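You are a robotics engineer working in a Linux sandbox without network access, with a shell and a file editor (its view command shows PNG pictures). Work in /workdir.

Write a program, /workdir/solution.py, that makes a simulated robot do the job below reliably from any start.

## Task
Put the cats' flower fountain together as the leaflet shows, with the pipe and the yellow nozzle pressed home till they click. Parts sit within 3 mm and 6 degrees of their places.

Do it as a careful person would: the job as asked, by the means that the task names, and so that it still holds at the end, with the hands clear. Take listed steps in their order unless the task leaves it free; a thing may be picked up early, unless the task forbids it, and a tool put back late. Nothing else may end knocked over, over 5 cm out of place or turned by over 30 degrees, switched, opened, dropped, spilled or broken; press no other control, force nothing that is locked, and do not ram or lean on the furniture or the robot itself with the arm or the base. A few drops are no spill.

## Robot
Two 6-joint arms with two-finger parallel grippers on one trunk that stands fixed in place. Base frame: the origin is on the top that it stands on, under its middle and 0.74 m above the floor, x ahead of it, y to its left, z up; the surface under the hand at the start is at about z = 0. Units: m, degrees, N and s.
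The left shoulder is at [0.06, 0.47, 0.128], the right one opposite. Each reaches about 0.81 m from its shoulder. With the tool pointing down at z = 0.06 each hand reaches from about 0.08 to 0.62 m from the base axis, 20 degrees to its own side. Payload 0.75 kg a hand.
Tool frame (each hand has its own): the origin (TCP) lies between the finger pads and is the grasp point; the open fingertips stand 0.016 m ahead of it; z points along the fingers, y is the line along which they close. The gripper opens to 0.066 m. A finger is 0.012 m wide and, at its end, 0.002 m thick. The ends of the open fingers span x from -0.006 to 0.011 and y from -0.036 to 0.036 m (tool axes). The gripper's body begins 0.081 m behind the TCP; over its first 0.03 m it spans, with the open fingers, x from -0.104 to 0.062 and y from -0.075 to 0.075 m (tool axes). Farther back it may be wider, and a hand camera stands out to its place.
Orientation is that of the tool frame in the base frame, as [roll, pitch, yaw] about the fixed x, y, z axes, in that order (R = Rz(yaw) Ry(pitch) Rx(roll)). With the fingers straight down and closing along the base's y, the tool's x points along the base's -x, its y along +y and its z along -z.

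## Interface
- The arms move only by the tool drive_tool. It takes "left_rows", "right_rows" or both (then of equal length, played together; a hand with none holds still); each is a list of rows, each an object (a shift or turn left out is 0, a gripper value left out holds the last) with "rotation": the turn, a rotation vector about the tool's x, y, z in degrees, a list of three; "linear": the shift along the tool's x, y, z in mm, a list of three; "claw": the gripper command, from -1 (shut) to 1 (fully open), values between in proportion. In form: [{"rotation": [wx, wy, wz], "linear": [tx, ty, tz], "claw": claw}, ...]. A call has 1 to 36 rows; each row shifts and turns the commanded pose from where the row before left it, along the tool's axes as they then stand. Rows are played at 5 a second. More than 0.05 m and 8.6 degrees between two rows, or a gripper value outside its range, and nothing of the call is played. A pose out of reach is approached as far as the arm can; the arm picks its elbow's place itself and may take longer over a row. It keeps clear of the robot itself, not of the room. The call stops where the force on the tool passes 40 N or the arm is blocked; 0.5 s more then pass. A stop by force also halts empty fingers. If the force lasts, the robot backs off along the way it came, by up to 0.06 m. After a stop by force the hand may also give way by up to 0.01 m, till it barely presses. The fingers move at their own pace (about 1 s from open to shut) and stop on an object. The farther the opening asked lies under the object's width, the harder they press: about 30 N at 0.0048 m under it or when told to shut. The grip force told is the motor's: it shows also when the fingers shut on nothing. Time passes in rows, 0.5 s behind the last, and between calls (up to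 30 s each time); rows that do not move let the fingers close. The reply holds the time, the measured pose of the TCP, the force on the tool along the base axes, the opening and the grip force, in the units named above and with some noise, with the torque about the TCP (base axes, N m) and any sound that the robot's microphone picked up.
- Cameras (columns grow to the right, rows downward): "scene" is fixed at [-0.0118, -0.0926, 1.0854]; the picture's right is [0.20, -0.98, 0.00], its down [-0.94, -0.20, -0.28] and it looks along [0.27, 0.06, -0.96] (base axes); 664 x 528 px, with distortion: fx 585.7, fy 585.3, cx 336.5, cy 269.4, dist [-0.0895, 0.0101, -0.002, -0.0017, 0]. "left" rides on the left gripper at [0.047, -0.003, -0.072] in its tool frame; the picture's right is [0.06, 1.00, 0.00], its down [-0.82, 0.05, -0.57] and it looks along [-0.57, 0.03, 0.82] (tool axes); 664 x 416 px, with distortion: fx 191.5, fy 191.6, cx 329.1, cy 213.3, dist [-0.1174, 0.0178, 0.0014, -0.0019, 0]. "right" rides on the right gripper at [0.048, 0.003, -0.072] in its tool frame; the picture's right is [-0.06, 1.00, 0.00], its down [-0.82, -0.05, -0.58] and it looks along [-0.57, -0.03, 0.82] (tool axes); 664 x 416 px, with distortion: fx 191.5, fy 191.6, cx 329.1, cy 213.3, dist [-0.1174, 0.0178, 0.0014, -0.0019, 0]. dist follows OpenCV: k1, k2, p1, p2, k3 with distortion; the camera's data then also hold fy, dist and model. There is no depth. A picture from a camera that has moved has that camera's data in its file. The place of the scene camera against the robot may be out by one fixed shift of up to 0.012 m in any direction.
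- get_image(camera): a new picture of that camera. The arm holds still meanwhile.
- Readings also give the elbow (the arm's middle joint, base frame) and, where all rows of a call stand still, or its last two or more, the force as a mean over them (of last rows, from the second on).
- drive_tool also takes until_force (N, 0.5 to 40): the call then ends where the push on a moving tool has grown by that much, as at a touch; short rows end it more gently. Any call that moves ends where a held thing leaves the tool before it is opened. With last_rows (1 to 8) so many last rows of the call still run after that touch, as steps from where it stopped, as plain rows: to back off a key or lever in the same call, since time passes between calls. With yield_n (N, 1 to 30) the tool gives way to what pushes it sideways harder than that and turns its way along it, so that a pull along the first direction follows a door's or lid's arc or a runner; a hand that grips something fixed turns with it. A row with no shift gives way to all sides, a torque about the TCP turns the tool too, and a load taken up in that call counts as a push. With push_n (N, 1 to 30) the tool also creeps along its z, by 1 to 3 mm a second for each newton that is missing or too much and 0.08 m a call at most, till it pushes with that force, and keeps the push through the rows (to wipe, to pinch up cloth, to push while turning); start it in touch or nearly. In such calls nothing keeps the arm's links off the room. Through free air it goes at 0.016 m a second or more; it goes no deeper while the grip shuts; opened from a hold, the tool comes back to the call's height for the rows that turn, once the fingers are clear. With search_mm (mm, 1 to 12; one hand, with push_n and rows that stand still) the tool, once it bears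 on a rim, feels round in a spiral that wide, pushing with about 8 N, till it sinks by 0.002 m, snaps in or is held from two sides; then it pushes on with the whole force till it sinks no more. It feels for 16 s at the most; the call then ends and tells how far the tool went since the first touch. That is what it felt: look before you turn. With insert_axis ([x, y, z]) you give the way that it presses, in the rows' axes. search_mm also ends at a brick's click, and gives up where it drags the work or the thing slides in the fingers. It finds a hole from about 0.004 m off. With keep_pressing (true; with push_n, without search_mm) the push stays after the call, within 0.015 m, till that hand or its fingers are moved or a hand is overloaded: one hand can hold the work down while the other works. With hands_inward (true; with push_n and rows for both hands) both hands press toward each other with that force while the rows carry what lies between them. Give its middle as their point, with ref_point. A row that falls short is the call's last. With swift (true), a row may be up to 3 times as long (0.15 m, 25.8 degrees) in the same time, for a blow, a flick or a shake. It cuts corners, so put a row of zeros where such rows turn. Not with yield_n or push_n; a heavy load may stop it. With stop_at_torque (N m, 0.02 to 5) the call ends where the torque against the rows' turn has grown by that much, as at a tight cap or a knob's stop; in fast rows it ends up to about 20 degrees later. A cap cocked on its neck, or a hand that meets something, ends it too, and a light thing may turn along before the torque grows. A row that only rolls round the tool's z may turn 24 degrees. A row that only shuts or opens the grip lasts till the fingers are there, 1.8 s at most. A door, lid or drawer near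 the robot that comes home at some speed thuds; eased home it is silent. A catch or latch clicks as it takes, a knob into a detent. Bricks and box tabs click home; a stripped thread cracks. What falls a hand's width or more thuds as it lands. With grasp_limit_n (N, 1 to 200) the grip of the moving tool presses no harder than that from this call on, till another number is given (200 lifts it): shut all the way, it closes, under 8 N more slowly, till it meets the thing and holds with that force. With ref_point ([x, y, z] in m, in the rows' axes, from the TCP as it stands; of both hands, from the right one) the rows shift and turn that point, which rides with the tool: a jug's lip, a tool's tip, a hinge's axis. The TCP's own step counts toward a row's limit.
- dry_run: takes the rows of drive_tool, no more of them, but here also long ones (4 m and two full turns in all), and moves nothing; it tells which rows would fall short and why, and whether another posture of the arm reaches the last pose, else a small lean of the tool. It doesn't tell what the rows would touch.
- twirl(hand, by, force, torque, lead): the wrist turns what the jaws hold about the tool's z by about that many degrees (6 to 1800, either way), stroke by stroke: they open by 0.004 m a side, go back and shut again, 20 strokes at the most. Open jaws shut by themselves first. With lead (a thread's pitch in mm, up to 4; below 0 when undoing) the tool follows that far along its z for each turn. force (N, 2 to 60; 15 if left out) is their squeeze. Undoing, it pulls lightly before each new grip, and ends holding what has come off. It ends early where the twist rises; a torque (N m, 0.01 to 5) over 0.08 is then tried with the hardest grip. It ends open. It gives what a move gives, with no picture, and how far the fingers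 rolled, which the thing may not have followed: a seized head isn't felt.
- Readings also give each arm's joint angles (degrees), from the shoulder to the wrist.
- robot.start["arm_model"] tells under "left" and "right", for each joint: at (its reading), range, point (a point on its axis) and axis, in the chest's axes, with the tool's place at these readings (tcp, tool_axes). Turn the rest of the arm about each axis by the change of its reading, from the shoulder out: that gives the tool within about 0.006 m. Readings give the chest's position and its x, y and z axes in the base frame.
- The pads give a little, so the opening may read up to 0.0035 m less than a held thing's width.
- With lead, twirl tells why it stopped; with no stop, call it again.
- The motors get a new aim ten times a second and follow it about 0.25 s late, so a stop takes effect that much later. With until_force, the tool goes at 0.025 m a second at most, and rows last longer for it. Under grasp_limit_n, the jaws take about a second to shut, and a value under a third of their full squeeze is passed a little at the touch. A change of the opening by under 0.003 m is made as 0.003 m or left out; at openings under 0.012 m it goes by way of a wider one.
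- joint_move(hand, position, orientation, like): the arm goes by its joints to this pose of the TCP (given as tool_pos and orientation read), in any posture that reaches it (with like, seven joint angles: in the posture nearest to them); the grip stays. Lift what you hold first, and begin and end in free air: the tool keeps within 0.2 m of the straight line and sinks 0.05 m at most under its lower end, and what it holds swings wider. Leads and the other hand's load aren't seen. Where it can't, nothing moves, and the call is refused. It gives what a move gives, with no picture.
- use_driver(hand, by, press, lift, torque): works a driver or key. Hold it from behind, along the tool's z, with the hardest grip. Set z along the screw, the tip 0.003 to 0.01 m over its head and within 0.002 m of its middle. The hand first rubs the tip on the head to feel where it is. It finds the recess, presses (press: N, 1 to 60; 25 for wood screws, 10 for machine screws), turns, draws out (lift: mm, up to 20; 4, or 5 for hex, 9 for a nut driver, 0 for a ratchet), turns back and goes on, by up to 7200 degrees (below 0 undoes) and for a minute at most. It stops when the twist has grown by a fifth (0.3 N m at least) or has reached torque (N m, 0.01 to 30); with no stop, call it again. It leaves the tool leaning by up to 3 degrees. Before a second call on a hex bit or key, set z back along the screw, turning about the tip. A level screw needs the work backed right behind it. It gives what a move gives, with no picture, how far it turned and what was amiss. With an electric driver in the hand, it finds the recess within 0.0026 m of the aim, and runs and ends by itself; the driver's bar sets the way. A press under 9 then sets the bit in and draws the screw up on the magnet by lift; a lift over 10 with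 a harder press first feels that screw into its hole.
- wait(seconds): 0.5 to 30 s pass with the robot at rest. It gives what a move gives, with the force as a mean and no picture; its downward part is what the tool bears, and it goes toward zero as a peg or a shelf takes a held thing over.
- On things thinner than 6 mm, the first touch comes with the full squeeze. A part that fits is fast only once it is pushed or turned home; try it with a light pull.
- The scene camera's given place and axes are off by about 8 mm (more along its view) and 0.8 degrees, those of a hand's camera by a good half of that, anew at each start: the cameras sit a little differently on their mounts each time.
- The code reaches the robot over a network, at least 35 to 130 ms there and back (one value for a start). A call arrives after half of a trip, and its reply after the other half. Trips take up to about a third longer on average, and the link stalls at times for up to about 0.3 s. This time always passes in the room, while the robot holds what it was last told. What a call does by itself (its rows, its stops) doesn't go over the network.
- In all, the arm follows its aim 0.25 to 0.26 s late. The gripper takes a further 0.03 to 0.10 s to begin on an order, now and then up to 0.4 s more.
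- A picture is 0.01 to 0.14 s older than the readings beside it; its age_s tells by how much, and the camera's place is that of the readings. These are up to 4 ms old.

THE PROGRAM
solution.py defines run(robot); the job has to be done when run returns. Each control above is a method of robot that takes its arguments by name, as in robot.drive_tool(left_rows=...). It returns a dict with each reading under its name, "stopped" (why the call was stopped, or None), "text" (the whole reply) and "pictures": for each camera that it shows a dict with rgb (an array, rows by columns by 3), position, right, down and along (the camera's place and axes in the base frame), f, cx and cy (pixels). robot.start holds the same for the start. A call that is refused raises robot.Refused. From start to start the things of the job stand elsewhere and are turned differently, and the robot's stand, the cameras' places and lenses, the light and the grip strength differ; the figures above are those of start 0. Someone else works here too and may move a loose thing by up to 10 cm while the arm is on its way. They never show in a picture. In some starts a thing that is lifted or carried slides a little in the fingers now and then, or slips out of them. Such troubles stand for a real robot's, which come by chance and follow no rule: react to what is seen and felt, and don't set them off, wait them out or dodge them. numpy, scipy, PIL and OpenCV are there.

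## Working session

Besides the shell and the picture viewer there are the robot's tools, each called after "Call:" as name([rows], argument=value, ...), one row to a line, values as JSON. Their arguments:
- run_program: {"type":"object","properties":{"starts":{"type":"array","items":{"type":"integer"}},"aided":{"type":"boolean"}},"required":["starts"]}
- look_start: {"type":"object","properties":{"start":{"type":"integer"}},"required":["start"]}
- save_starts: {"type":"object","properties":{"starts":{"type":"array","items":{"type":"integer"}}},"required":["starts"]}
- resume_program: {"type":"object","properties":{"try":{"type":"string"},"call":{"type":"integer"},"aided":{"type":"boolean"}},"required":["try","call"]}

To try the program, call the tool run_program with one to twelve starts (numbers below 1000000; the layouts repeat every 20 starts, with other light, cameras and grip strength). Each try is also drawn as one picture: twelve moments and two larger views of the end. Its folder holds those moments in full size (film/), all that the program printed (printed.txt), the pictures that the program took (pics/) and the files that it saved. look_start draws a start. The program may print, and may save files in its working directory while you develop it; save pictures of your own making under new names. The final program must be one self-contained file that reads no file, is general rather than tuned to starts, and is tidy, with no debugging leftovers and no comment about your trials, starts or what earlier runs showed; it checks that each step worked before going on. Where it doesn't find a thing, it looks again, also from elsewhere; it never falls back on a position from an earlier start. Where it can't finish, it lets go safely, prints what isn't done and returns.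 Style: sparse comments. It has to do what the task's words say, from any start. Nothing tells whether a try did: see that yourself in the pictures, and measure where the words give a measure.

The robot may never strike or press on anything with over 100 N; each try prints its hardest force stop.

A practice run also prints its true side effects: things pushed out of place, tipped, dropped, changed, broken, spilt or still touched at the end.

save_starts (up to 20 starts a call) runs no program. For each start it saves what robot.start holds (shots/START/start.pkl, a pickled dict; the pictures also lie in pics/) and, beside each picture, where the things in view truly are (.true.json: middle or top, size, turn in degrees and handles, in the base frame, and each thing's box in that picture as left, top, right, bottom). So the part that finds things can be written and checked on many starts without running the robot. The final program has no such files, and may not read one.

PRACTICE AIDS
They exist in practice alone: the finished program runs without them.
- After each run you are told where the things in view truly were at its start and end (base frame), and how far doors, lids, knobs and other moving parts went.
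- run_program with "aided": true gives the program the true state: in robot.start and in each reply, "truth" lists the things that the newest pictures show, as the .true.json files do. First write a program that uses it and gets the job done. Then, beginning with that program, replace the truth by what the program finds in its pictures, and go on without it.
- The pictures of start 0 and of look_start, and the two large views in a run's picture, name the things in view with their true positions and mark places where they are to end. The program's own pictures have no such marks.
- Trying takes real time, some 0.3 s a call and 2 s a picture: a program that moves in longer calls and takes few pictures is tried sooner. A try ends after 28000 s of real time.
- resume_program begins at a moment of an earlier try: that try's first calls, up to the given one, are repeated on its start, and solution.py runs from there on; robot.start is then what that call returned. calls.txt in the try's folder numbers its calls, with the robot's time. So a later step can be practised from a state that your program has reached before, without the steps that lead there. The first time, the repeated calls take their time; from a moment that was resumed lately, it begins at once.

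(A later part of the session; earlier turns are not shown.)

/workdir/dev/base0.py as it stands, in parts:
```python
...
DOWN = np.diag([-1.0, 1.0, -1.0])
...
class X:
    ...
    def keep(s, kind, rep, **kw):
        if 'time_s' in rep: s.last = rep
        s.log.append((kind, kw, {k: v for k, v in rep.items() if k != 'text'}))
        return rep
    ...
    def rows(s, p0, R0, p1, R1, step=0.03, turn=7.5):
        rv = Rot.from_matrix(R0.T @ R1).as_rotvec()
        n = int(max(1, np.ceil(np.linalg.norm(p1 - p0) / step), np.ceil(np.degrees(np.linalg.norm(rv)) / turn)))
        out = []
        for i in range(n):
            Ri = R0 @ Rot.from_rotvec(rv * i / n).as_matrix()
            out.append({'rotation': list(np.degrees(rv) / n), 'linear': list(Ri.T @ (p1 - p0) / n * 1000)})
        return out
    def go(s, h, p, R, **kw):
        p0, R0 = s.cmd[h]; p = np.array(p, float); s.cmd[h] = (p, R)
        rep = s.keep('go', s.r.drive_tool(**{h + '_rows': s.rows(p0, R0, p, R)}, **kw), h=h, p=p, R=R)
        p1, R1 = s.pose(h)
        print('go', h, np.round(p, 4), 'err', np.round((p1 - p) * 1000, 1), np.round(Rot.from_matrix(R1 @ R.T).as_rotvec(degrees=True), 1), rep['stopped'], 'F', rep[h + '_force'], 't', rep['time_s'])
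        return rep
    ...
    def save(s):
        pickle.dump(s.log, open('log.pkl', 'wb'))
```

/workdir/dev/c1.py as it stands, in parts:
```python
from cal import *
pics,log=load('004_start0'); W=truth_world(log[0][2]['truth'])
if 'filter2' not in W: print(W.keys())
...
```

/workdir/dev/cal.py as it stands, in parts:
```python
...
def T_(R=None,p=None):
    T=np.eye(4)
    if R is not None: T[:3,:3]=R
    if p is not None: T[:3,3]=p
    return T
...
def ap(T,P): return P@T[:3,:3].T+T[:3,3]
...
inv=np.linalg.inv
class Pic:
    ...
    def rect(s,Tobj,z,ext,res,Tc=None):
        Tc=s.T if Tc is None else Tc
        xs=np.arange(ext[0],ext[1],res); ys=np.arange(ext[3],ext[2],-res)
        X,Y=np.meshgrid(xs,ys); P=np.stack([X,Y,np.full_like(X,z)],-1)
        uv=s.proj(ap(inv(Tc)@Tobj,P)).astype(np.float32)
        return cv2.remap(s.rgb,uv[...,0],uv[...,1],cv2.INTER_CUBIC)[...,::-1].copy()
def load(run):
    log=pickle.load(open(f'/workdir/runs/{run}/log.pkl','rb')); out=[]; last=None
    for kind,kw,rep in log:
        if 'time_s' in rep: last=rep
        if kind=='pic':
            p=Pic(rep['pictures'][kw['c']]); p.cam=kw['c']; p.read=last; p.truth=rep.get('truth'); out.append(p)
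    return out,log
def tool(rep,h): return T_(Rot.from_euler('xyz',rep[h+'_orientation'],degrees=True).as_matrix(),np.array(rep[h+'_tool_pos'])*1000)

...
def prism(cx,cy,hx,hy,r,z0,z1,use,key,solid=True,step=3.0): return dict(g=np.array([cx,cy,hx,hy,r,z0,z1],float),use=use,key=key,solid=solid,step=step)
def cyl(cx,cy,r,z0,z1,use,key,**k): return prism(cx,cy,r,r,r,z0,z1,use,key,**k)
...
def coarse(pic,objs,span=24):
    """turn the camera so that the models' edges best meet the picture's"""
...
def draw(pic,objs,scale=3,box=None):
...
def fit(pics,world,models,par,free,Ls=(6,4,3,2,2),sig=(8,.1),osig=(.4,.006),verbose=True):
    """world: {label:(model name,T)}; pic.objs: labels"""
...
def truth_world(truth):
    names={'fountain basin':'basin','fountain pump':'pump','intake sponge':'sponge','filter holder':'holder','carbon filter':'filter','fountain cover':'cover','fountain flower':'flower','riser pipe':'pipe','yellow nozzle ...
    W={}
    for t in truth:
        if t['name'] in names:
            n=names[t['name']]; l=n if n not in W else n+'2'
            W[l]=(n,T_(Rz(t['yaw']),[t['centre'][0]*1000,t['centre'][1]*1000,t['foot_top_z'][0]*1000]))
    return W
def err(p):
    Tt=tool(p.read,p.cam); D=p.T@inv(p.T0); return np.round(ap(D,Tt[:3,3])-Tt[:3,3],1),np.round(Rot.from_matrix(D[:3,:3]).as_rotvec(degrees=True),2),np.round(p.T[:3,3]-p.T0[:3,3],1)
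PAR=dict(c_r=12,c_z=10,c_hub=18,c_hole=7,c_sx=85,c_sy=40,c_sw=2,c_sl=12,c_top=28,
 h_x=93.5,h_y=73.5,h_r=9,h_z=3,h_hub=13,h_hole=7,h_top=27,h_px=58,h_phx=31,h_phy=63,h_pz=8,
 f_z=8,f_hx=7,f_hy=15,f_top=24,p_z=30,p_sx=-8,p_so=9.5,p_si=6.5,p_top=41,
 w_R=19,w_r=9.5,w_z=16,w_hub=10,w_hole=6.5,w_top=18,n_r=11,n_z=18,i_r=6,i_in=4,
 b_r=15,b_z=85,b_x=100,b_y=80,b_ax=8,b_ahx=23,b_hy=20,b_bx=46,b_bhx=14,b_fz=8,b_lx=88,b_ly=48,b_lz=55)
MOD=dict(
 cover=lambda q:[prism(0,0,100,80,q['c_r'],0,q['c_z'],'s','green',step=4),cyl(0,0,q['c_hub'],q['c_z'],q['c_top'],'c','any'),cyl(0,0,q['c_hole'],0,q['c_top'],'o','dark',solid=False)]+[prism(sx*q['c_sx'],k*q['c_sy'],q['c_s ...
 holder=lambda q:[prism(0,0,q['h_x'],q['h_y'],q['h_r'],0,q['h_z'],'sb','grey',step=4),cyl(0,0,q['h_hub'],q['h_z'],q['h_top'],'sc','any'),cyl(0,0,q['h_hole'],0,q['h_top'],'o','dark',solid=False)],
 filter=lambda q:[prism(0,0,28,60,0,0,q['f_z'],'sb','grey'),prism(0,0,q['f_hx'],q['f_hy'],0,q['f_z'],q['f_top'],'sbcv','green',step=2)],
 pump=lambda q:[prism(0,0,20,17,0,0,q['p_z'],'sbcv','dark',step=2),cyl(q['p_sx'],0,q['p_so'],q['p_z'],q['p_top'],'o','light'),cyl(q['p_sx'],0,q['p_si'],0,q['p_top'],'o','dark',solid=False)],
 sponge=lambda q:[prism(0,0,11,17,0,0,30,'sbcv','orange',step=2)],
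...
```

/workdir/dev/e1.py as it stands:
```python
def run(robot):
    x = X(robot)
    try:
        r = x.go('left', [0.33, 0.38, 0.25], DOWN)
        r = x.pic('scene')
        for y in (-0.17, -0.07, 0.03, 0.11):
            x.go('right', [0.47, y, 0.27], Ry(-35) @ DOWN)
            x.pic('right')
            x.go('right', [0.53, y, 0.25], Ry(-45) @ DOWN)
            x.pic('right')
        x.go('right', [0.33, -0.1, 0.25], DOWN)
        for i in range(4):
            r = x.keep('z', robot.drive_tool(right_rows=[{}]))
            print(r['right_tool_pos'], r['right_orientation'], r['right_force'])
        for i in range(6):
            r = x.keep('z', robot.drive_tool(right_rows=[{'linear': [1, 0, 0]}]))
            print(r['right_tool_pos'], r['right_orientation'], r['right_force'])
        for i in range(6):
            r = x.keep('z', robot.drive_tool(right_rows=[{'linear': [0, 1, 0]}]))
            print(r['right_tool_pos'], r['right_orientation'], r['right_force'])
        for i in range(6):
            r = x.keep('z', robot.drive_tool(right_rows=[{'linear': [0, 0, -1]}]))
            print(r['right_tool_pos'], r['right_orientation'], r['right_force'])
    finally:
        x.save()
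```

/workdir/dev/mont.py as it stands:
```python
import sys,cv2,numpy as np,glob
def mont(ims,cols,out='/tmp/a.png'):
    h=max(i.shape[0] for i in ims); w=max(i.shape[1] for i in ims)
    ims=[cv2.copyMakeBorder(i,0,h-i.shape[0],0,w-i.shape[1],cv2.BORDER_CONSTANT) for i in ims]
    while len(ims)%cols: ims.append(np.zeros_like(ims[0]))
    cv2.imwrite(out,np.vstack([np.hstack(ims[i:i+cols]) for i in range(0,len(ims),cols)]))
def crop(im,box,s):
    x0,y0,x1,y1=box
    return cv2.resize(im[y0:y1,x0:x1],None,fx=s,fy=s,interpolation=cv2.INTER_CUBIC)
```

View /tmp/a.png

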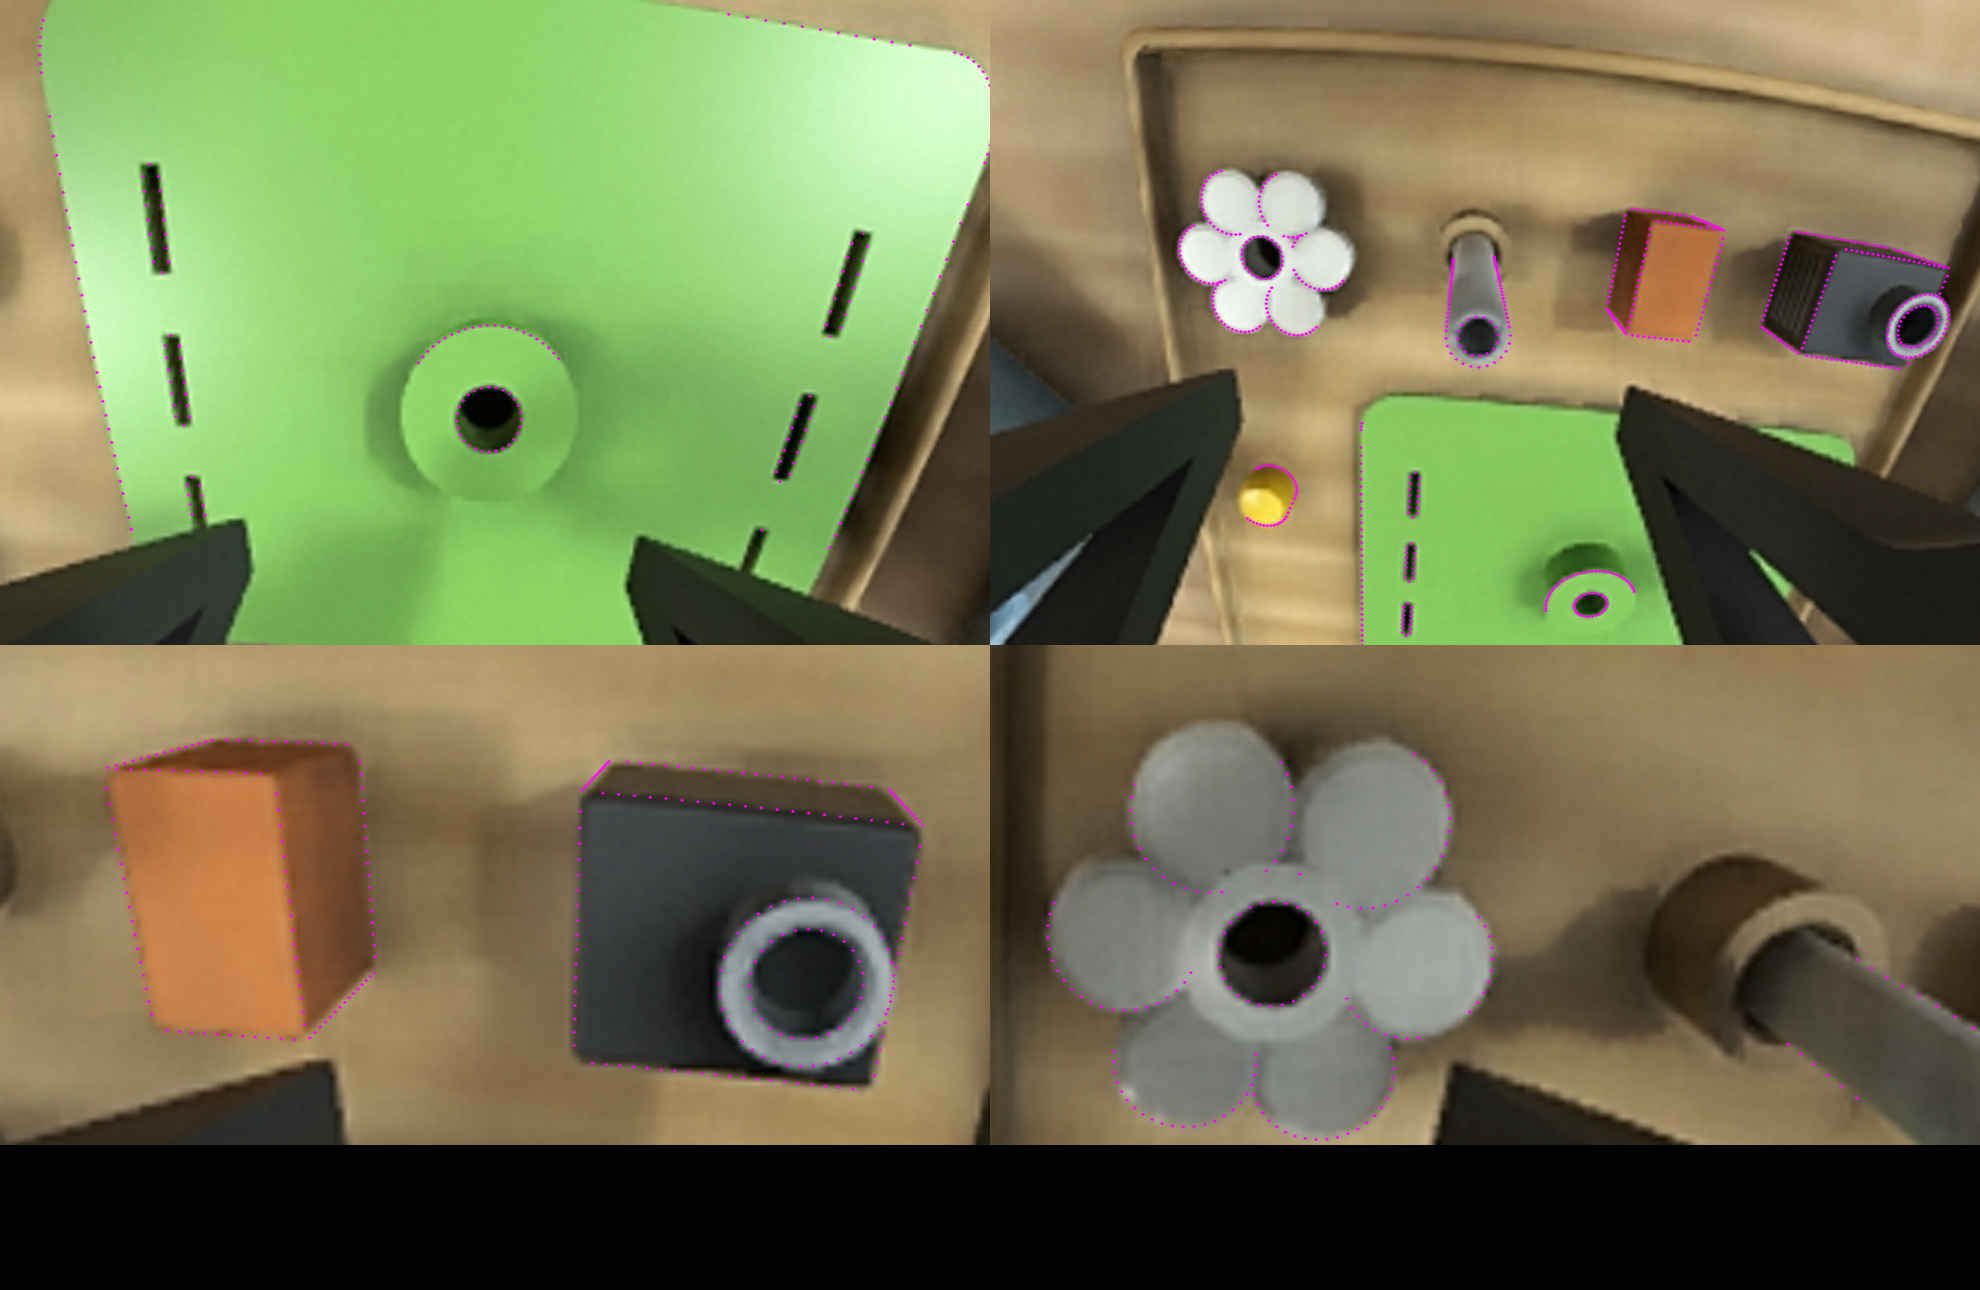

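```bash
cd /workdir/dev && cat > c2.py <<'EOF'
from cal import *
import warnings; warnings.simplefilter('ignore')
pics,log=load('004_start0'); W=truth_world(log[0][2]['truth'])
par=pickle.load(open('par.pkl','rb'))
S=pics[14:19]
ob=lambda p:[(W[l][1],MOD[W[l][0]](par)) for l in p.objs]
for p in S:
    p.objs=['holder','filter','filter2']
    print(round(coarse(p,ob(p)),2),*err(p))
fit(S,W,MOD,par,[],Ls=(8,6))
fit(S,W,MOD,par,['h_r','h_z','h_hub','h_hole','h_top','f_z','f_hx','f_hy','f_top','h_x','h_y'],Ls=(6,4,3,2,2))
for p in S: print(p.read['right_tool_pos'],*err(p))
B=[pics[i] for i in (19,20,21,23,24)]
for p in B:
    p.objs=['basin','flower','sponge','cover','pipe','holder','filter','filter2']
    print(round(coarse(p,ob(p)),2),*err(p))
fit(B,W,MOD,par,[],Ls=(8,6))
fit(B,W,MOD,par,['b_r','b_z','b_x','b_y'],Ls=(6,4,3,2,2))
for p in B: print(p.read['right_tool_pos'],*err(p))
def grid(im,ext,res):
    for x in range(int(np.ceil(ext[0]/10))*10,ext[1],10):
        u=int((x-ext[0])/res); cv2.line(im,(u,0),(u,8),(0,0,255)); cv2.putText(im,str(x),(u-8,20),0,.35,(0,0,255))
    for y in range(int(np.ceil(ext[2]/10))*10,ext[3],10):
        v=int((ext[3]-y)/res); cv2.line(im,(0,v),(8,v),(0,0,255)); cv2.putText(im,str(y),(10,v+4),0,.35,(0,0,255))
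    return im
e=(-30,75,-35,35)
mont([grid(pics[21].rect(W['basin'][1],7,e,.15),e,.15),grid(pics[24].rect(W['basin'][1],7,e,.15),e,.15),grid(pics[15].rect(W['holder'][1],8,(-5,100,10,80),.15),(-5,100,10,80),.15),draw(pics[20],ob(pics[20]),2,(170,0,520,233))],2)
pickle.dump(par,open('par2.pkl','wb')); pickle.dump(([p.T for p in pics],W),open('T4.pkl','wb'))
EOF
time python3 c2.py
```

```text
0.41 [1.3 1.3 0.9] [-1.58 -0.97  3.82] [0. 0. 0.]
0.36 [ 0.  -0.9  0.1] [-2.15  0.09  2.15] [0. 0. 0.]
0.35 [1.9 0.6 1.3] [-2.54 -1.42  4.37] [0. 0. 0.]
0.35 [1.4 2.8 0.9] [-0.76 -1.03  4.4 ] [0. 0. 0.]
0.49 [ 0.1 -0.2  0. ] [-2.88  0.13  4.08] [0. 0. 0.]
median |r| 0.335 
median |r| 0.149 h_r=13.83(0.21) h_z=-1.69(0.31) h_hub=13.67(0.05) h_hole=7.10(0.05) h_top=22.57(0.23) f_z=5.11(0.18) f_hx=6.61(0.03) f_hy=13.64(0.05) f_top=20.11(0.17) h_x=94.94(0.16) h_y=74.26(0.14)
[0.3876, -0.3782, 0.1531] [ 2.7 -0.8 -6.5] [-0.83  0.1   3.98] [ 2.7 -3.1 -6.4]
[0.4007, -0.3752, 0.0841] [ 2.8 -1.6 -7. ] [-0.6   0.37  4.44] [ 3.2 -4.5 -6.8]
[0.3318, -0.3791, 0.0774] [ 3.3 -1.8 -7.5] [-0.48  0.35  4.46] [ 3.6 -4.9 -7.2]
[0.282, -0.2936, 0.0741] [ 2.1 -1.7 -7.6] [-0.87 -0.21  4.55] [ 1.8 -4.4 -7.8]
[0.2428, -0.2931, 0.0708] [ 0.9 -1.7 -2.7] [-0.55  0.88  4.52] [ 1.8 -4.7 -2. ]
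0.34 [2.  0.5 1.3] [-1.97 -1.39  3.56] [0. 0. 0.]
0.37 [-0.4  0.5  0. ] [-1.41 -1.27  3.56] [0. 0. 0.]
0.32 [-1.3 -0.4 -0.8] [-1.67 -0.19  2.72] [0. 0. 0.]
0.33 [-1.9  1.1 -0.4] [-1.07 -0.27  4.16] [0. 0. 0.]
0.48 [2.5 1.6 0.4] [-0.4  -0.24  3.61] [0. 0. 0.]
median |r| 0.264 
median |r| 0.149 b_r=14.79(0.24) b_z=82.81(0.76) b_x=99.83(0.51) b_y=79.44(0.40)
[0.3893, -0.0481, 0.1705] [ 3.4 -3.2 -7.1] [-0.58 -0.41  3.97] [ 2.7 -5.7 -7.5]
[0.3907, -0.0474, 0.1722] [ 5.1 -1.1 -6.9] [-0.28  0.24  3.9 ] [ 7.6 -3.2 -6.6]
[0.3923, -0.0354, 0.1184] [ 7.2  0.9 -7.1] [-0.68  0.76  4.89] [11.  -1.2 -6.2]
[0.3701, -0.0361, 0.128] [ 1.9 -3.1 -6.8] [ 0.29 -0.46  5.03] [ 4.1 -6.4 -7.2]
[0.3706, -0.0349, 0.1316] [ 2.3 -3.  -7.3] [-1.08 -0.64  4.41] [-1.2 -4.2 -8.3]
real	0m18.824s
user	0m27.097s
sys	0m0.884s
```

View /tmp/a.png

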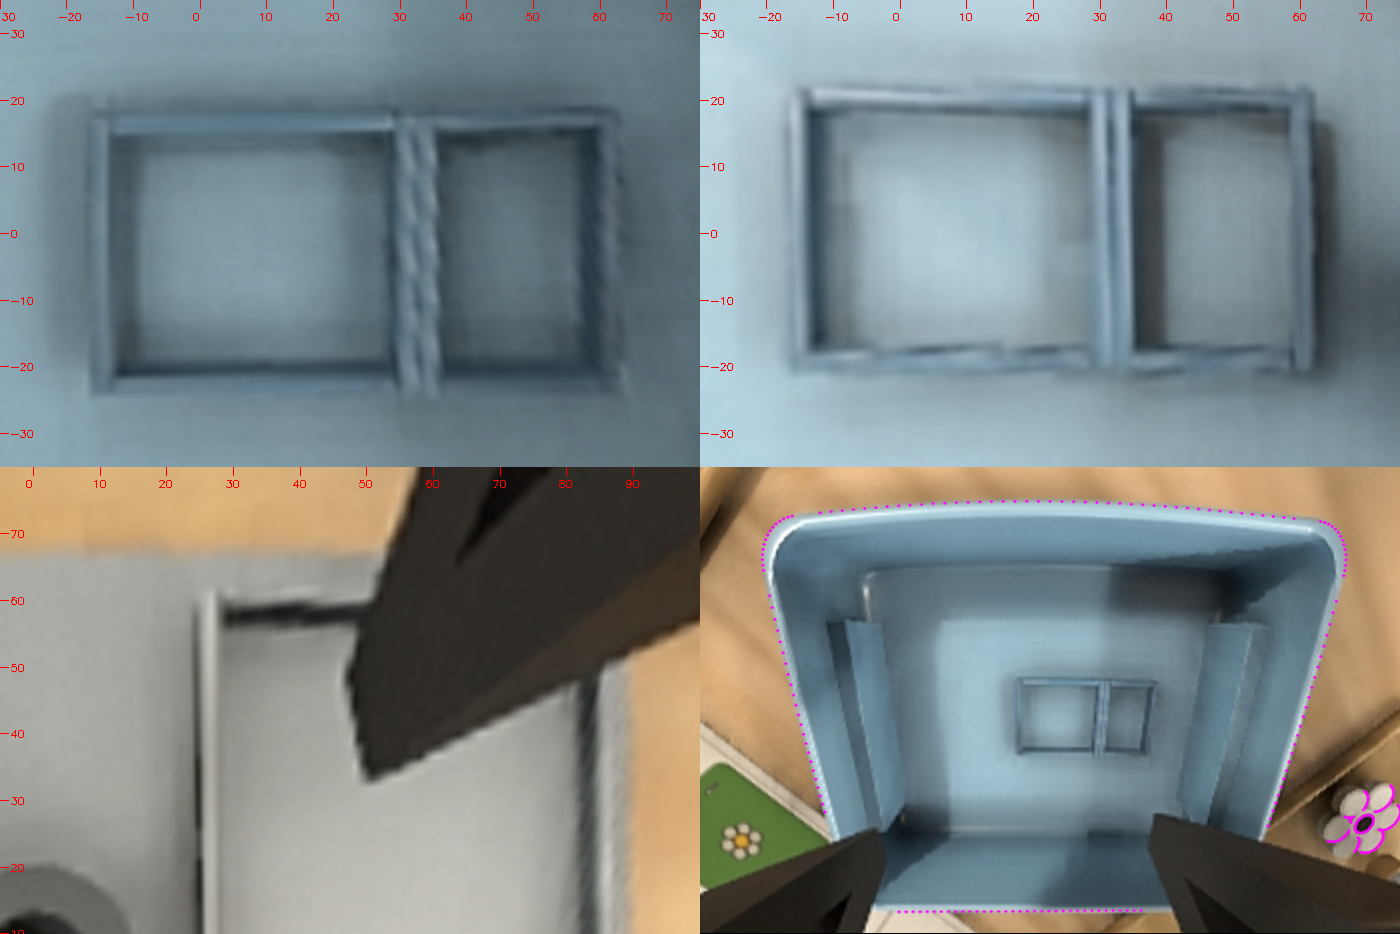

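```bash
cd /workdir/dev && cat >> cal.py <<'EOF'
def cell(cx,hx,hy,w,z0,z1,step=3,outer='o'): return [prism(cx,0,hx,hy,0,z0,z1,'o','dark',solid=False,step=step),prism(cx,0,hx+w,hy+w,0,z0,z1,outer,'light',solid=False,step=step)]
PAR.update(b_ax=8,b_ahx=21,b_hy=18,b_w=2.5,b_bx=47,b_bhx=12,b_fz=8,b_lx=88,b_ly=45,b_lz=55,h_px=58,h_phx=29,h_phy=61,h_pw=2.5,h_pz=8,f_cx=13,f_cy=14,f_b=4)
MOD['basin']=lambda q:[prism(0,0,q['b_x'],q['b_y'],q['b_r'],0,q['b_z'],'s','blue',solid='well',step=4)]+cell(q['b_ax'],q['b_ahx'],q['b_hy'],q['b_w'],3,q['b_fz'])+cell(q['b_bx'],q['b_bhx'],q['b_hy'],q['b_w'],3,q['b_fz'])
MOD['holder']=lambda q:[prism(0,0,q['h_x'],q['h_y'],q['h_r'],0,q['h_z'],'sb','grey',step=4),cyl(0,0,q['h_hub'],q['h_z'],q['h_top'],'sc','any'),cyl(0,0,q['h_hole'],0,q['h_top'],'o','dark',solid=False)]+sum([cell(s*q['h_px'],q['h_phx'],q['h_phy'],q['h_pw'],3,q['h_pz'],4) for s in (1,-1)],[])
EOF
cat > c3.py <<'EOF'
from cal import *
import warnings; warnings.simplefilter('ignore')
pics,log=load('004_start0'); W=truth_world(log[0][2]['truth'])
par=pickle.load(open('par.pkl','rb')); par.update({k:v for k,v in PAR.items() if k[0] in 'bhf'})
par.update(h_r=13,h_z=3,h_hub=13.7,h_hole=7,f_z=9,f_hx=6.6,f_hy=13.6,b_r=15,b_z=85)
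Ts,_=pickle.load(open('T4.pkl','rb'))
for p,T in zip(pics,Ts): p.T=T.copy(); p.T[2,3]+=3
S=pics[14:19]
ob=lambda p:[(W[l][1],MOD[W[l][0]](par)) for l in p.objs]
for p in S: p.objs=['holder','filter','filter2']
fit(S,W,MOD,par,[],Ls=(8,6))
fit(S,W,MOD,par,['h_r','h_z','h_hub','h_hole','f_z','f_hx','f_hy','f_top','h_px','h_phx','h_phy','h_pw','h_pz'],Ls=(6,4,3,2,2))
for p in S: print(p.read['right_tool_pos'],*err(p))
B=[pics[i] for i in (19,20,21,22,23,24,25)]
for p in B: p.objs=['basin','flower','sponge','cover','pipe','holder','filter','filter2']
for i in (22,25): pics[i].T=pics[24 if i==25 else 23].T@inv(pics[24 if i==25 else 23].T0)@pics[i].T0
fit(B,W,MOD,par,[],Ls=(8,6,4))
fit(B,W,MOD,par,['b_r','b_z','b_ax','b_ahx','b_hy','b_w','b_bx','b_bhx','b_fz'],Ls=(4,3,2,2,2))
for p in B: print(p.read['right_tool_pos'],*err(p))
def grid(im,ext,res):
    for x in range(int(np.ceil(ext[0]/10))*10,ext[1],10):
        u=int((x-ext[0])/res); cv2.line(im,(u,0),(u,8),(0,0,255)); cv2.putText(im,str(x),(u-8,20),0,.3,(0,0,255))
    for y in range(int(np.ceil(ext[2]/10))*10,ext[3],10):
        v=int((ext[3]-y)/res); cv2.line(im,(0,v),(8,v),(0,0,255)); cv2.putText(im,str(y),(10,v+4),0,.35,(0,0,255))
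    return im
e=(-35,35,-65,65)
mont([draw(pics[21],ob(pics[21]),3,(260,50,460,200)),draw(pics[15],ob(pics[15]),2,(180,0,480,225)),np.rot90(grid(pics[17].rect(W['filter'][1],9,e,.22),e,.22)).copy(),draw(pics[17],ob(pics[17]),3,(230,60,430,200))],2)
pickle.dump(par,open('par2.pkl','wb')); pickle.dump(([p.T for p in pics],W),open('T4b.pkl','wb'))
EOF
time python3 c3.py
```

```text
median |r| 0.475 
median |r| 0.133 h_r=12.97(0.19) h_z=3.95(0.13) h_hub=13.61(0.04) h_hole=7.06(0.05) f_z=8.46(0.11) f_hx=6.54(0.03) f_hy=13.46(0.05) f_top=23.46(0.12) h_px=56.48(0.04) h_phx=29.27(0.04) h_phy=61.31(0.05) h_pw=2.20(0.04) h_pz=9.08(0.10)
[0.3876, -0.3782, 0.1531] [ 2.3 -0.9 -2.9] [-0.75  0.1   4.26] [ 2.4 -3.6 -2.9]
[0.4007, -0.3752, 0.0841] [ 2.2 -1.4 -3.1] [-0.68  0.16  4.44] [ 2.3 -4.3 -3. ]
[0.3318, -0.3791, 0.0774] [ 3.2 -1.6 -4. ] [-0.52  0.02  4.49] [ 3.1 -4.7 -4. ]
[0.282, -0.2936, 0.0741] [ 2.4 -2.2 -4.3] [-0.79 -0.24  4.55] [ 2.  -5.  -4.5]
[0.2428, -0.2931, 0.0708] [ 3.1 -2.1 -4.4] [-0.81 -0.31  4.47] [ 2.6 -4.8 -4.7]
median |r| 0.248 
median |r| 0.114 b_r=15.27(0.16) b_z=84.90(0.13) b_ax=8.02(0.06) b_ahx=21.25(0.06) b_hy=18.20(0.05) b_w=2.12(0.05) b_bx=46.82(0.09) b_bhx=12.07(0.05) b_fz=13.27(0.30)
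[0.3893, -0.0481, 0.1705] [ 3.3 -1.9 -4.7] [-0.84 -0.45  4.01] [ 2.5 -4.2 -5.1]
[0.3907, -0.0474, 0.1722] [ 3.8  0.3 -4.4] [-0.77 -0.11  3.71] [ 5.7 -1.  -4. ]
[0.3923, -0.0354, 0.1184] [ 3.5 -0.3 -4.3] [-0.8  -0.24  4.12] [ 5.6 -1.8 -4. ]
[0.3711, -0.0344, 0.0627] [ 3.5 -0.4 -5.6] [-0.73 -0.18  4.18] [ 5.6 -2.  -5.3]
[0.3701, -0.0361, 0.128] [ 3.8  0.5 -5.2] [-0.77 -0.14  4.17] [ 5.8 -1.  -4.9]
[0.3706, -0.0349, 0.1316] [ 3.1 -2.6 -4.7] [-0.99 -0.5   4.19] [-0.1 -3.8 -5.6]
[0.3714, -0.0332, 0.0844] [ 4.  -1.4 -4.6] [-2.    0.01  4.11] [ 1.4 -1.3 -5.8]
real	0m25.276s
user	0m36.055s
sys	0m0.281s
```

View /tmp/a.png

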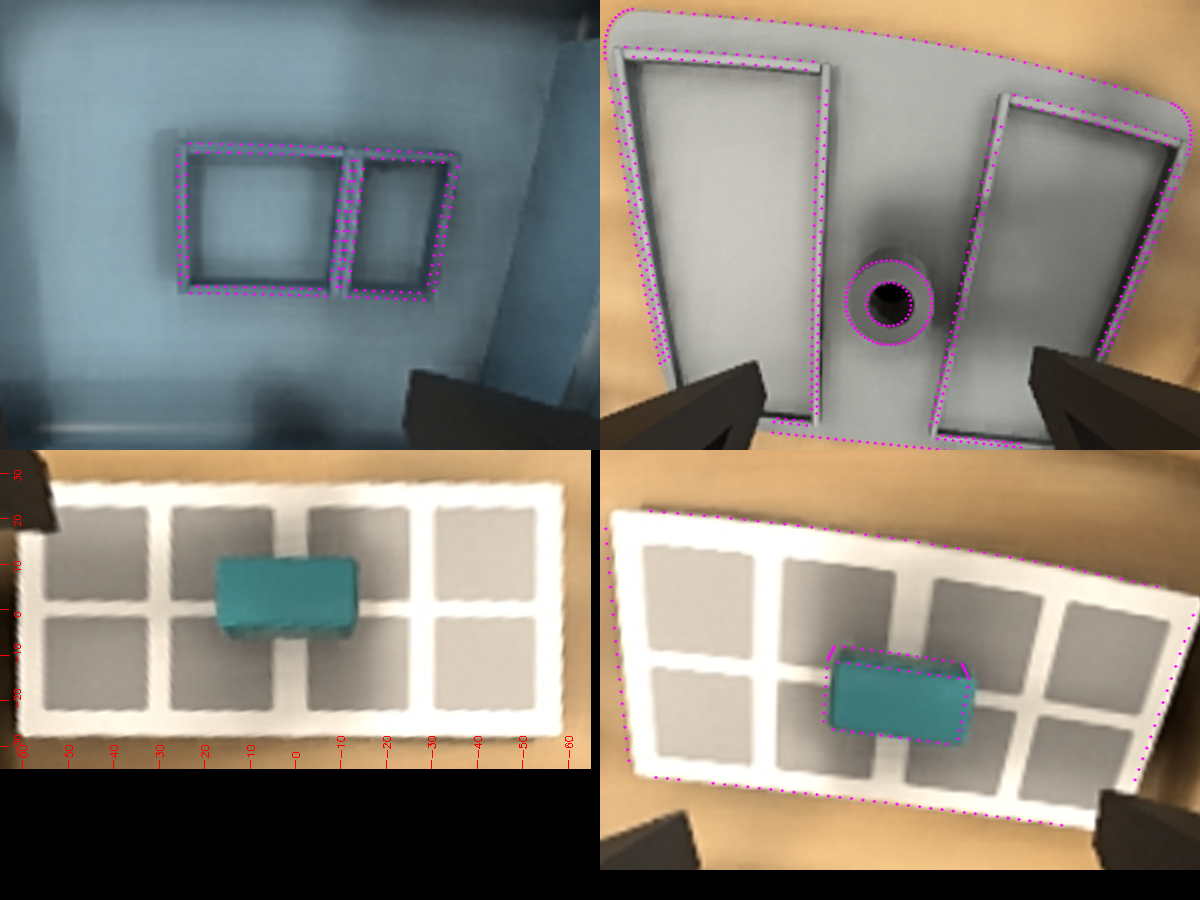

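```bash
cd /workdir/dev && cat > kin.py <<'EOF'
from cal import *
class Kin:
    def __init__(s,start,h):
        m=start['arm_model'][h]; k=[0,1,3,4,5,6]; ch=np.array(start['chest position'])*1000
        s.q0=np.radians(np.array(m['at'])[k]); s.pt=np.array(m['point'])[k]*1000+ch; s.ax=np.array(m['axis'])[k]; s.ax/=np.linalg.norm(s.ax,axis=1)[:,None]
        u,_,vt=np.linalg.svd(np.array(m['tool_axes']).T); s.M=T_(u@vt,np.array(m['tcp'])*1000+ch)
    def fk(s,q):
        T=np.eye(4); A=[];P=[]
        for i in range(6):
            A.append(T[:3,:3]@s.ax[i]);P.append(ap(T,s.pt[i]))
            R=Rot.from_rotvec(s.ax[i]*(q[i]-s.q0[i])).as_matrix(); T=T@T_(R,s.pt[i]-R@s.pt[i])
        T=T@s.M; A=np.array(A);P=np.array(P)
        return T,np.vstack([np.cross(A,T[:3,3]-P).T,A.T])
    def ik(s,G,q):
        q=q.copy()
        for _ in range(20):
            T,J=s.fk(q); e=np.r_[G[:3,3]-T[:3,3],Rot.from_matrix(G[:3,:3]@T[:3,:3].T).as_rotvec()]; q+=np.linalg.solve(J,e)
        return q
def jr(rep,h): return np.radians(np.array(rep[h+'_joint angles'])[[0,1,3,4,5,6]])
EOF
python3 -c "
from kin import *
np.set_printoptions(precision=2,suppress=True,linewidth=200,floatmode='fixed',sign=' ')
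pics,log=load('004_start0'); st=log[0][2]
K={h:Kin(st,h) for h in ('left','right')}; prev={h:jr(st,h) for h in K}
for kind,kw,rep in log:
    if kind=='go':
        h=kw['h']; q=K[h].ik(tool(rep,h),jr(rep,h)); qc=K[h].ik(T_(kw['R'],kw['p']*1000),q); J=K[h].fk(q)[1].copy(); J[:3]/=1000
        tau=J.T@np.r_[rep[h+'_force'],rep[h+'_wrist_torque']]
        print(h[0],'dq',np.degrees(q-prev[h]).round().astype(int),'cmd-q',np.degrees(qc-q),'tau',tau, 'mod %.2f'%abs(np.degrees(q-jr(rep,h))).max()); prev[h]=q
" | sed -n '8,40p'
```

```text
l dq [-18   1   5  24  26  -7] cmd-q [-0.21  0.07  0.69  0.35  0.20 -0.38] tau [ 0.26 -0.86 -0.88  0.10 -0.20  0.08] mod 0.08
l dq [ -1   8   5   0 -13  -2] cmd-q [-0.36  0.26  0.95  0.04 -0.54 -0.38] tau [ 0.40 -1.26 -1.18  0.16 -0.14  0.04] mod 0.06
l dq [ 17  13 -15   0   3  17] cmd-q [ 0.02  0.19 -0.13  0.15 -0.21 -0.04] tau [ 0.32  0.74  2.99  0.12  1.76 -0.07] mod 0.05
l dq [  0 -15   4   0  12   1] cmd-q [ 0.24 -1.09  0.85  0.21  0.02  0.00] tau [-0.24 -0.24 -2.57 -0.09 -1.78 -0.06] mod 0.08
l dq [ -3 -11  17   0  -7  -3] cmd-q [-0.44 -1.01  0.82  0.22 -0.02 -0.61] tau [ 0.13 -0.32 -2.72  0.18 -1.57  0.10] mod 0.07
l dq [ 8  0  1  0 -1  8] cmd-q [-0.08 -0.68  0.52  0.30  0.13 -0.27] tau [-0.09 -0.27 -2.38 -0.07 -1.32 -0.05] mod 0.06
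l dq [-19 -17  17   0   0 -19] cmd-q [-0.43 -0.31  0.47  0.06  0.29 -0.55] tau [ 0.05 -0.37 -2.44  0.09 -1.46  0.08] mod 0.14
l dq [  0   4   8   0 -13   0] cmd-q [ 0.11  0.38  0.42  0.13  0.09 -0.15] tau [-0.41 -0.68 -1.02 -0.55 -0.13 -0.17] mod 0.06
l dq [ 4 -3  5  0 -1  4] cmd-q [ 0.13 -0.58  0.30  0.10  0.73 -0.13] tau [-0.11 -0.19 -1.93 -0.29 -0.99 -0.13] mod 0.11
l dq [ 12   0   0   0   0  12] cmd-q [ 0.41  0.29 -0.61  0.28  0.52  0.06] tau [-0.21  0.67  2.34 -0.17  1.04 -0.05] mod 0.05
l dq [  0  -7 -11   0  18   0] cmd-q [-0.01 -0.40 -0.41  0.26  0.50 -0.28] tau [-0.05  0.91  1.20  0.02 -0.10 -0.00] mod 0.06
l dq [  8  31 -34   0   2   8] cmd-q [ 0.30  0.54 -0.96  0.42  0.32 -0.10] tau [-0.17  0.54  2.62 -0.08  1.49 -0.08] mod 0.10
l dq [ -1   7   7   0 -15  -1] cmd-q [-0.42  0.33  0.46  0.49 -0.16 -0.74] tau [ 0.59 -1.31 -1.09  0.36 -0.07  0.09] mod 0.12
l dq [ 0 -6 -9  0 17  1] cmd-q [ 0.35 -1.08 -0.73  0.38  0.63 -0.03] tau [-0.08  1.49  0.97 -0.02 -0.17 -0.07] mod 0.08
l dq [-31 -25  19   0   5 -32] cmd-q [-0.17 -0.05 -0.01 -0.04  0.42 -0.36] tau [ 0.15 -0.39 -2.45  0.14 -1.38  0.09] mod 0.07
r dq [-11   8   4   0 -13 -12] cmd-q [ 0.34  1.10 -0.68 -0.74  0.40  0.54] tau [ 0.26 -1.48 -1.64  0.22 -0.21  0.12] mod 0.14
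r dq [  0   7   5   0 -12   0] cmd-q [-0.01  0.60  0.08 -0.81  0.13  0.48] tau [ 0.35 -1.20 -1.42  0.25 -0.27  0.11] mod 0.08
r dq [  3 -10  14   0  -3   3] cmd-q [ 0.81 -0.45 -0.09 -0.82  0.65  1.63] tau [-0.27 -0.17 -2.41 -0.35 -1.38 -0.16] mod 0.07
r dq [20 -1  2  0 -2 20] cmd-q [ 0.31  0.61  0.24 -0.48  0.09  0.88] tau [-0.06 -0.68 -0.83 -0.09 -0.08 -0.10] mod 0.09
r dq [ 6 -5  6  0 -1  6] cmd-q [ 0.36 -0.16  0.34 -0.35  0.38  0.56] tau [-0.22 -0.38 -2.87 -0.19 -1.52 -0.09] mod 0.05
r dq [ -5  -4 -22   0  26  -5] cmd-q [-0.06  0.55 -1.31 -0.35  0.65 -0.22] tau [ 0.12  0.65  1.65  0.13  0.58  0.10] mod 0.05
r dq [ 13  55 -73   0  17  13] cmd-q [ 0.17  1.03 -1.78 -0.08  0.69  0.26] tau [ 0.33  2.66  4.58  0.20  3.63 -0.14] mod 0.11
r dq [  0   1  -1   0   1 -45] cmd-q [ 0.17  0.55 -0.58  0.11  0.12 -0.40] tau [-0.21  2.25  4.53 -0.05  3.88  0.10] mod 0.10
r dq [  1   1   9   0 -10   0] cmd-q [ 0.22  0.52  0.65 -0.01 -0.37  0.42] tau [-0.19 -1.38 -1.36 -0.17 -0.60 -0.13] mod 0.04
r dq [ 2  0 11  0 -9  2] cmd-q [ 0.03 -1.39  1.11  0.07 -0.63  0.42] tau [-0.71 -0.96 -4.41 -0.39 -3.56 -0.18] mod 0.09
r dq [  0  -1 -10   0  12   0] cmd-q [ 0.08 -1.23 -0.11 -0.02 -0.18  0.29] tau [ 0.21  2.50  1.67  0.04  0.27 -0.07] mod 0.07
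r dq [  0   0   0   0   0  90] cmd-q [ 0.05 -0.89 -0.01 -0.01  0.10  0.65] tau [ 0.51  0.32 -2.04  0.24 -2.26 -0.11] mod 0.04
r dq [  0   0   9   0 -10   0] cmd-q [ 0.03 -0.16  1.13 -0.06 -0.66  0.34] tau [-0.18 -1.23 -2.04 -0.21 -1.24 -0.14] mod 0.07
r dq [  0   4 -30   0  26   0] cmd-q [ 0.08 -0.25  1.03 -0.00 -0.78  0.38] tau [ 0.14  2.52  4.06 -0.05  3.83 -0.05] mod 0.16
```

```bash
cd /workdir/dev && cat >> base0.py <<'EOF'
def T_(R,p):
    T=np.eye(4); T[:3,:3]=R; T[:3,3]=p; return T
class Kin:
    def __init__(s,start,h):
        m=start['arm_model'][h]; k=[0,1,3,4,5,6]; ch=np.array(start['chest position'])
        s.q0=np.radians(np.array(m['at'])[k]); s.pt=np.array(m['point'])[k]+ch; s.ax=np.array(m['axis'])[k]; s.ax/=np.linalg.norm(s.ax,axis=1)[:,None]
        u,_,vt=np.linalg.svd(np.array(m['tool_axes']).T); s.M=T_(u@vt,np.array(m['tcp'])+ch)
    def fk(s,q):
        T=np.eye(4); A=[];P=[]
        for i in range(6):
            A.append(T[:3,:3]@s.ax[i]);P.append(T[:3,:3]@s.pt[i]+T[:3,3])
            R=Rot.from_rotvec(s.ax[i]*(q[i]-s.q0[i])).as_matrix(); T=T@T_(R,s.pt[i]-R@s.pt[i])
        T=T@s.M; A=np.array(A);P=np.array(P)
        return T,np.vstack([np.cross(A,T[:3,3]-P).T,A.T])
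    def ik(s,G,q):
        q=q.copy()
        for _ in range(20):
            T,J=s.fk(q); e=np.r_[G[:3,3]-T[:3,3],Rot.from_matrix(G[:3,:3]@T[:3,:3].T).as_rotvec()]; q+=np.linalg.solve(J,e)
        return q
def jr(rep,h): return np.radians(np.array(rep[h+'_joint angles'])[[0,1,3,4,5,6]])
EOF
cat > e3.py <<'EOF'
def run(robot):
    x = X(robot); K={h:Kin(robot.start,h) for h in ('left','right')}; out=[]
    home={'left':[0.3,0.4,0.22],'right':[0.3,-0.4,0.22]}
    def goq(h,q,tag,pad=0):
        T=K[h].fk(q)[0]; p0,R0=x.cmd[h]; x.cmd[h]=(T[:3,3],T[:3,:3])
        r=x.keep('q',robot.drive_tool(**{h+'_rows':x.rows(p0,R0,T[:3,3],T[:3,:3])+[{}]*pad}),h=h,q=q,tag=tag)
    try:
        for h in home: x.go(h,home[h],DOWN)
        for h,p in (('right',[0.33,-0.05,0.16]),('left',[0.27,0.3,0.17])):
            x.go(h,p,DOWN); q0=K[h].ik(T_(DOWN,np.array(p)),jr(x.last,h))
            sg=np.array([1,1,1,1,1,1.])
            for a in list(np.arange(0,2.01,.2))+list(np.arange(1.8,-2.01,-.2))+list(np.arange(-1.8,0.01,.2)): goq(h,q0+np.radians(a)*sg,'stair')
            for k in range(6): goq(h,q0,'hold',5)
            for a in (2,0,-2,0,1,0,-1,0,2,0): goq(h,q0+np.radians(a)*sg,'step')
            x.go(h,home[h],DOWN)
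    finally:
        x.save()
EOF
cat base0.py e3.py > ../solution.py
```

```text
(no output)
```

Call:
run_program(starts=[0])

```text
start 0: the program ran to its end; ended at 115 s after 120 calls; force stops 0; side effects: none; picture: runs/005_start0/film.png
truly, at the start (base frame, m): fountain basin middle [0.378, -0.045, 0.043], turned 136.0 degrees; fountain pump middle [0.248, 0.338, 0.026], turned -88.0 degrees; intake sponge middle [0.25, 0.271, 0.02], turned -88.0 degrees; filter holder middle [0.392, -0.378, 0.019], turned -96.0 degrees; carbon filter middle [0.268, -0.295, 0.017], turned -6.0 degrees; carbon filter middle [0.253, -0.43, 0.017], turned -6.0 degrees; fountain cover middle [0.383, 0.279, 0.019], turned -88.0 degrees; fountain flower middle [0.26, 0.144, 0.014], turned -88.0 degrees; riser pipe middle [0.252, 0.211, 0.054], turned -88.0 degrees; yellow nozzle middle [0.36, 0.138, 0.014], turned -88.0 degrees; flower fountain tray middle [0.336, 0.249, 0.013], turned -88.0 degrees; flower fountain leaflet middle [0.623, -0.028, 0.133], turned -90.0 degrees; green shorts middle [0.364, 0.562, 0.036], its own corners (two of the hem, then the upper outer ends) [[0.404, 0.61, 0.005], [0.294, 0.591, 0.005], [0.277, 0.613, 0.03], [0.407, 0.653, 0.009]], the middle of its top edge [0.279, 0.57, 0.049], 19% lying open; clothes basket middle [0.355, 0.56, 0.043], turned -90.0 degrees; flower fountain tray middle [0.348, -0.373, 0.008], turned -96.0 degrees
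truly, at the end (base frame, m): fountain basin middle [0.378, -0.045, 0.043], turned 136.0 degrees; fountain pump middle [0.248, 0.338, 0.026], turned -88.0 degrees; intake sponge middle [0.25, 0.271, 0.02], turned -88.0 degrees; filter holder middle [0.392, -0.378, 0.019], turned -96.0 degrees; carbon filter middle [0.268, -0.295, 0.017], turned -6.0 degrees; carbon filter middle [0.253, -0.43, 0.017], turned -6.0 degrees; fountain cover middle [0.383, 0.279, 0.019], turned -88.0 degrees; fountain flower middle [0.26, 0.144, 0.014], turned -88.0 degrees; riser pipe middle [0.252, 0.211, 0.054], turned -88.0 degrees; yellow nozzle middle [0.36, 0.138, 0.014], turned -88.0 degrees; flower fountain tray middle [0.348, -0.373, 0.008], turned -96.0 degrees; green shorts middle [0.364, 0.562, 0.036], its own corners (two of the hem, then the upper outer ends) [[0.404, 0.61, 0.005], [0.294, 0.591, 0.005], [0.277, 0.613, 0.03], [0.407, 0.653, 0.009]], the middle of its top edge [0.279, 0.57, 0.049], 19% lying open; clothes basket middle [0.355, 0.56, 0.043], turned -90.0 degrees; flower fountain tray middle [0.336, 0.249, 0.013], turned -88.0 degrees
go left [0.3  0.4  0.22] err [ 0.9 -3.7  0.4] [-0.1 -0.1  0.2] None F [5.0, -2.9, 2.2] t 1.6
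go right [ 0.3  -0.4   0.22] err [ 2.   0.  -0.2] [ 1.  -0.2 -0.2] None F [6.0, 2.7, 3.7] t 4.8
go right [ 0.33 -0.05  0.16] err [-0.4 -4.7  1.2] [0.2 0.1 0.2] None F [-7.4, -12.2, -4.1] t 7.8
go right [ 0.3  -0.4   0.22] err [ 2.5 -0.6  0. ] [ 1.  -0.1 -0.1] None F [6.8, 2.3, 3.5] t 62.1
go left [0.27 0.3  0.17] err [1.1 0.6 3.8] [-0.4 -0.6 -0.1] None F [2.2, -0.5, 3.4] t 63.5
go left [0.3  0.4  0.22] err [-2.1 -1.2 -4.3] [ 0.   0.7 -0. ] None F [-0.2, -0.9, -4.5] t 115.1
```

```bash
cd /workdir/dev && python3 -c "import matplotlib; print(matplotlib.__version__)"; cat > plot.py <<'EOF'
import cv2,numpy as np
COL=[(200,0,0),(0,0,220),(0,150,0),(0,150,200),(160,0,160),(90,90,90)]
def plot(series,title='',w=430,h=220,dots=True):
    im=np.full((h,w,3),255,np.uint8); X=np.concatenate([s[0] for s in series]);Y=np.concatenate([s[1] for s in series])
    x0,x1,y0,y1=X.min(),X.max()+1e-9,Y.min(),Y.max()+1e-9
    f=lambda x,y:np.column_stack([40+(np.array(x)-x0)/(x1-x0)*(w-50),h-15-(np.array(y)-y0)/(y1-y0)*(h-35)]).round().astype(np.int32)
    for v in np.linspace(y0,y1,5):
        q=f([x0],[v])[0]; cv2.line(im,(40,int(q[1])),(w,int(q[1])),(225,225,225)); cv2.putText(im,'%.2f'%v,(0,int(q[1])+4),0,.35,(0,0,0))
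    for i,(x,y) in enumerate(series):
        q=f(x,y); cv2.polylines(im,[q],False,COL[i%6],1,cv2.LINE_AA)
        if dots:
            for a in q: cv2.circle(im,tuple(map(int,a)),1,COL[i%6],-1)
    cv2.putText(im,title+'  x %.1f..%.1f'%(x0,x1),(45,12),0,.4,(0,0,0)); return im
EOF
python3 -c "
from kin import *
from plot import *
pics,log=load('005_start0'); st=log[0][2]
K={h:Kin(st,h) for h in ('left','right')}; ims=[]
for h in ('right','left'):
    L=[(kw,rep) for kind,kw,rep in log if kind=='q' and kw['h']==h]
    qc=np.degrees([kw['q'] for kw,_ in L]); q=np.degrees([K[h].ik(tool(r,h),jr(r,h)) for _,r in L]); n=np.arange(len(q))
    for j in range(6): ims.append(plot([(n,qc[:,j]-qc[0,j]),(n,q[:,j]-qc[0,j])],h+str(j)))
mont(ims,3)
"
```

```text
Traceback (most recent call last):
  File "<string>", line 1, in <module>
    import matplotlib; print(matplotlib.__version__)
    ^^^^^^^^^^^^^^^^^
ModuleNotFoundError: No module named 'matplotlib'
```

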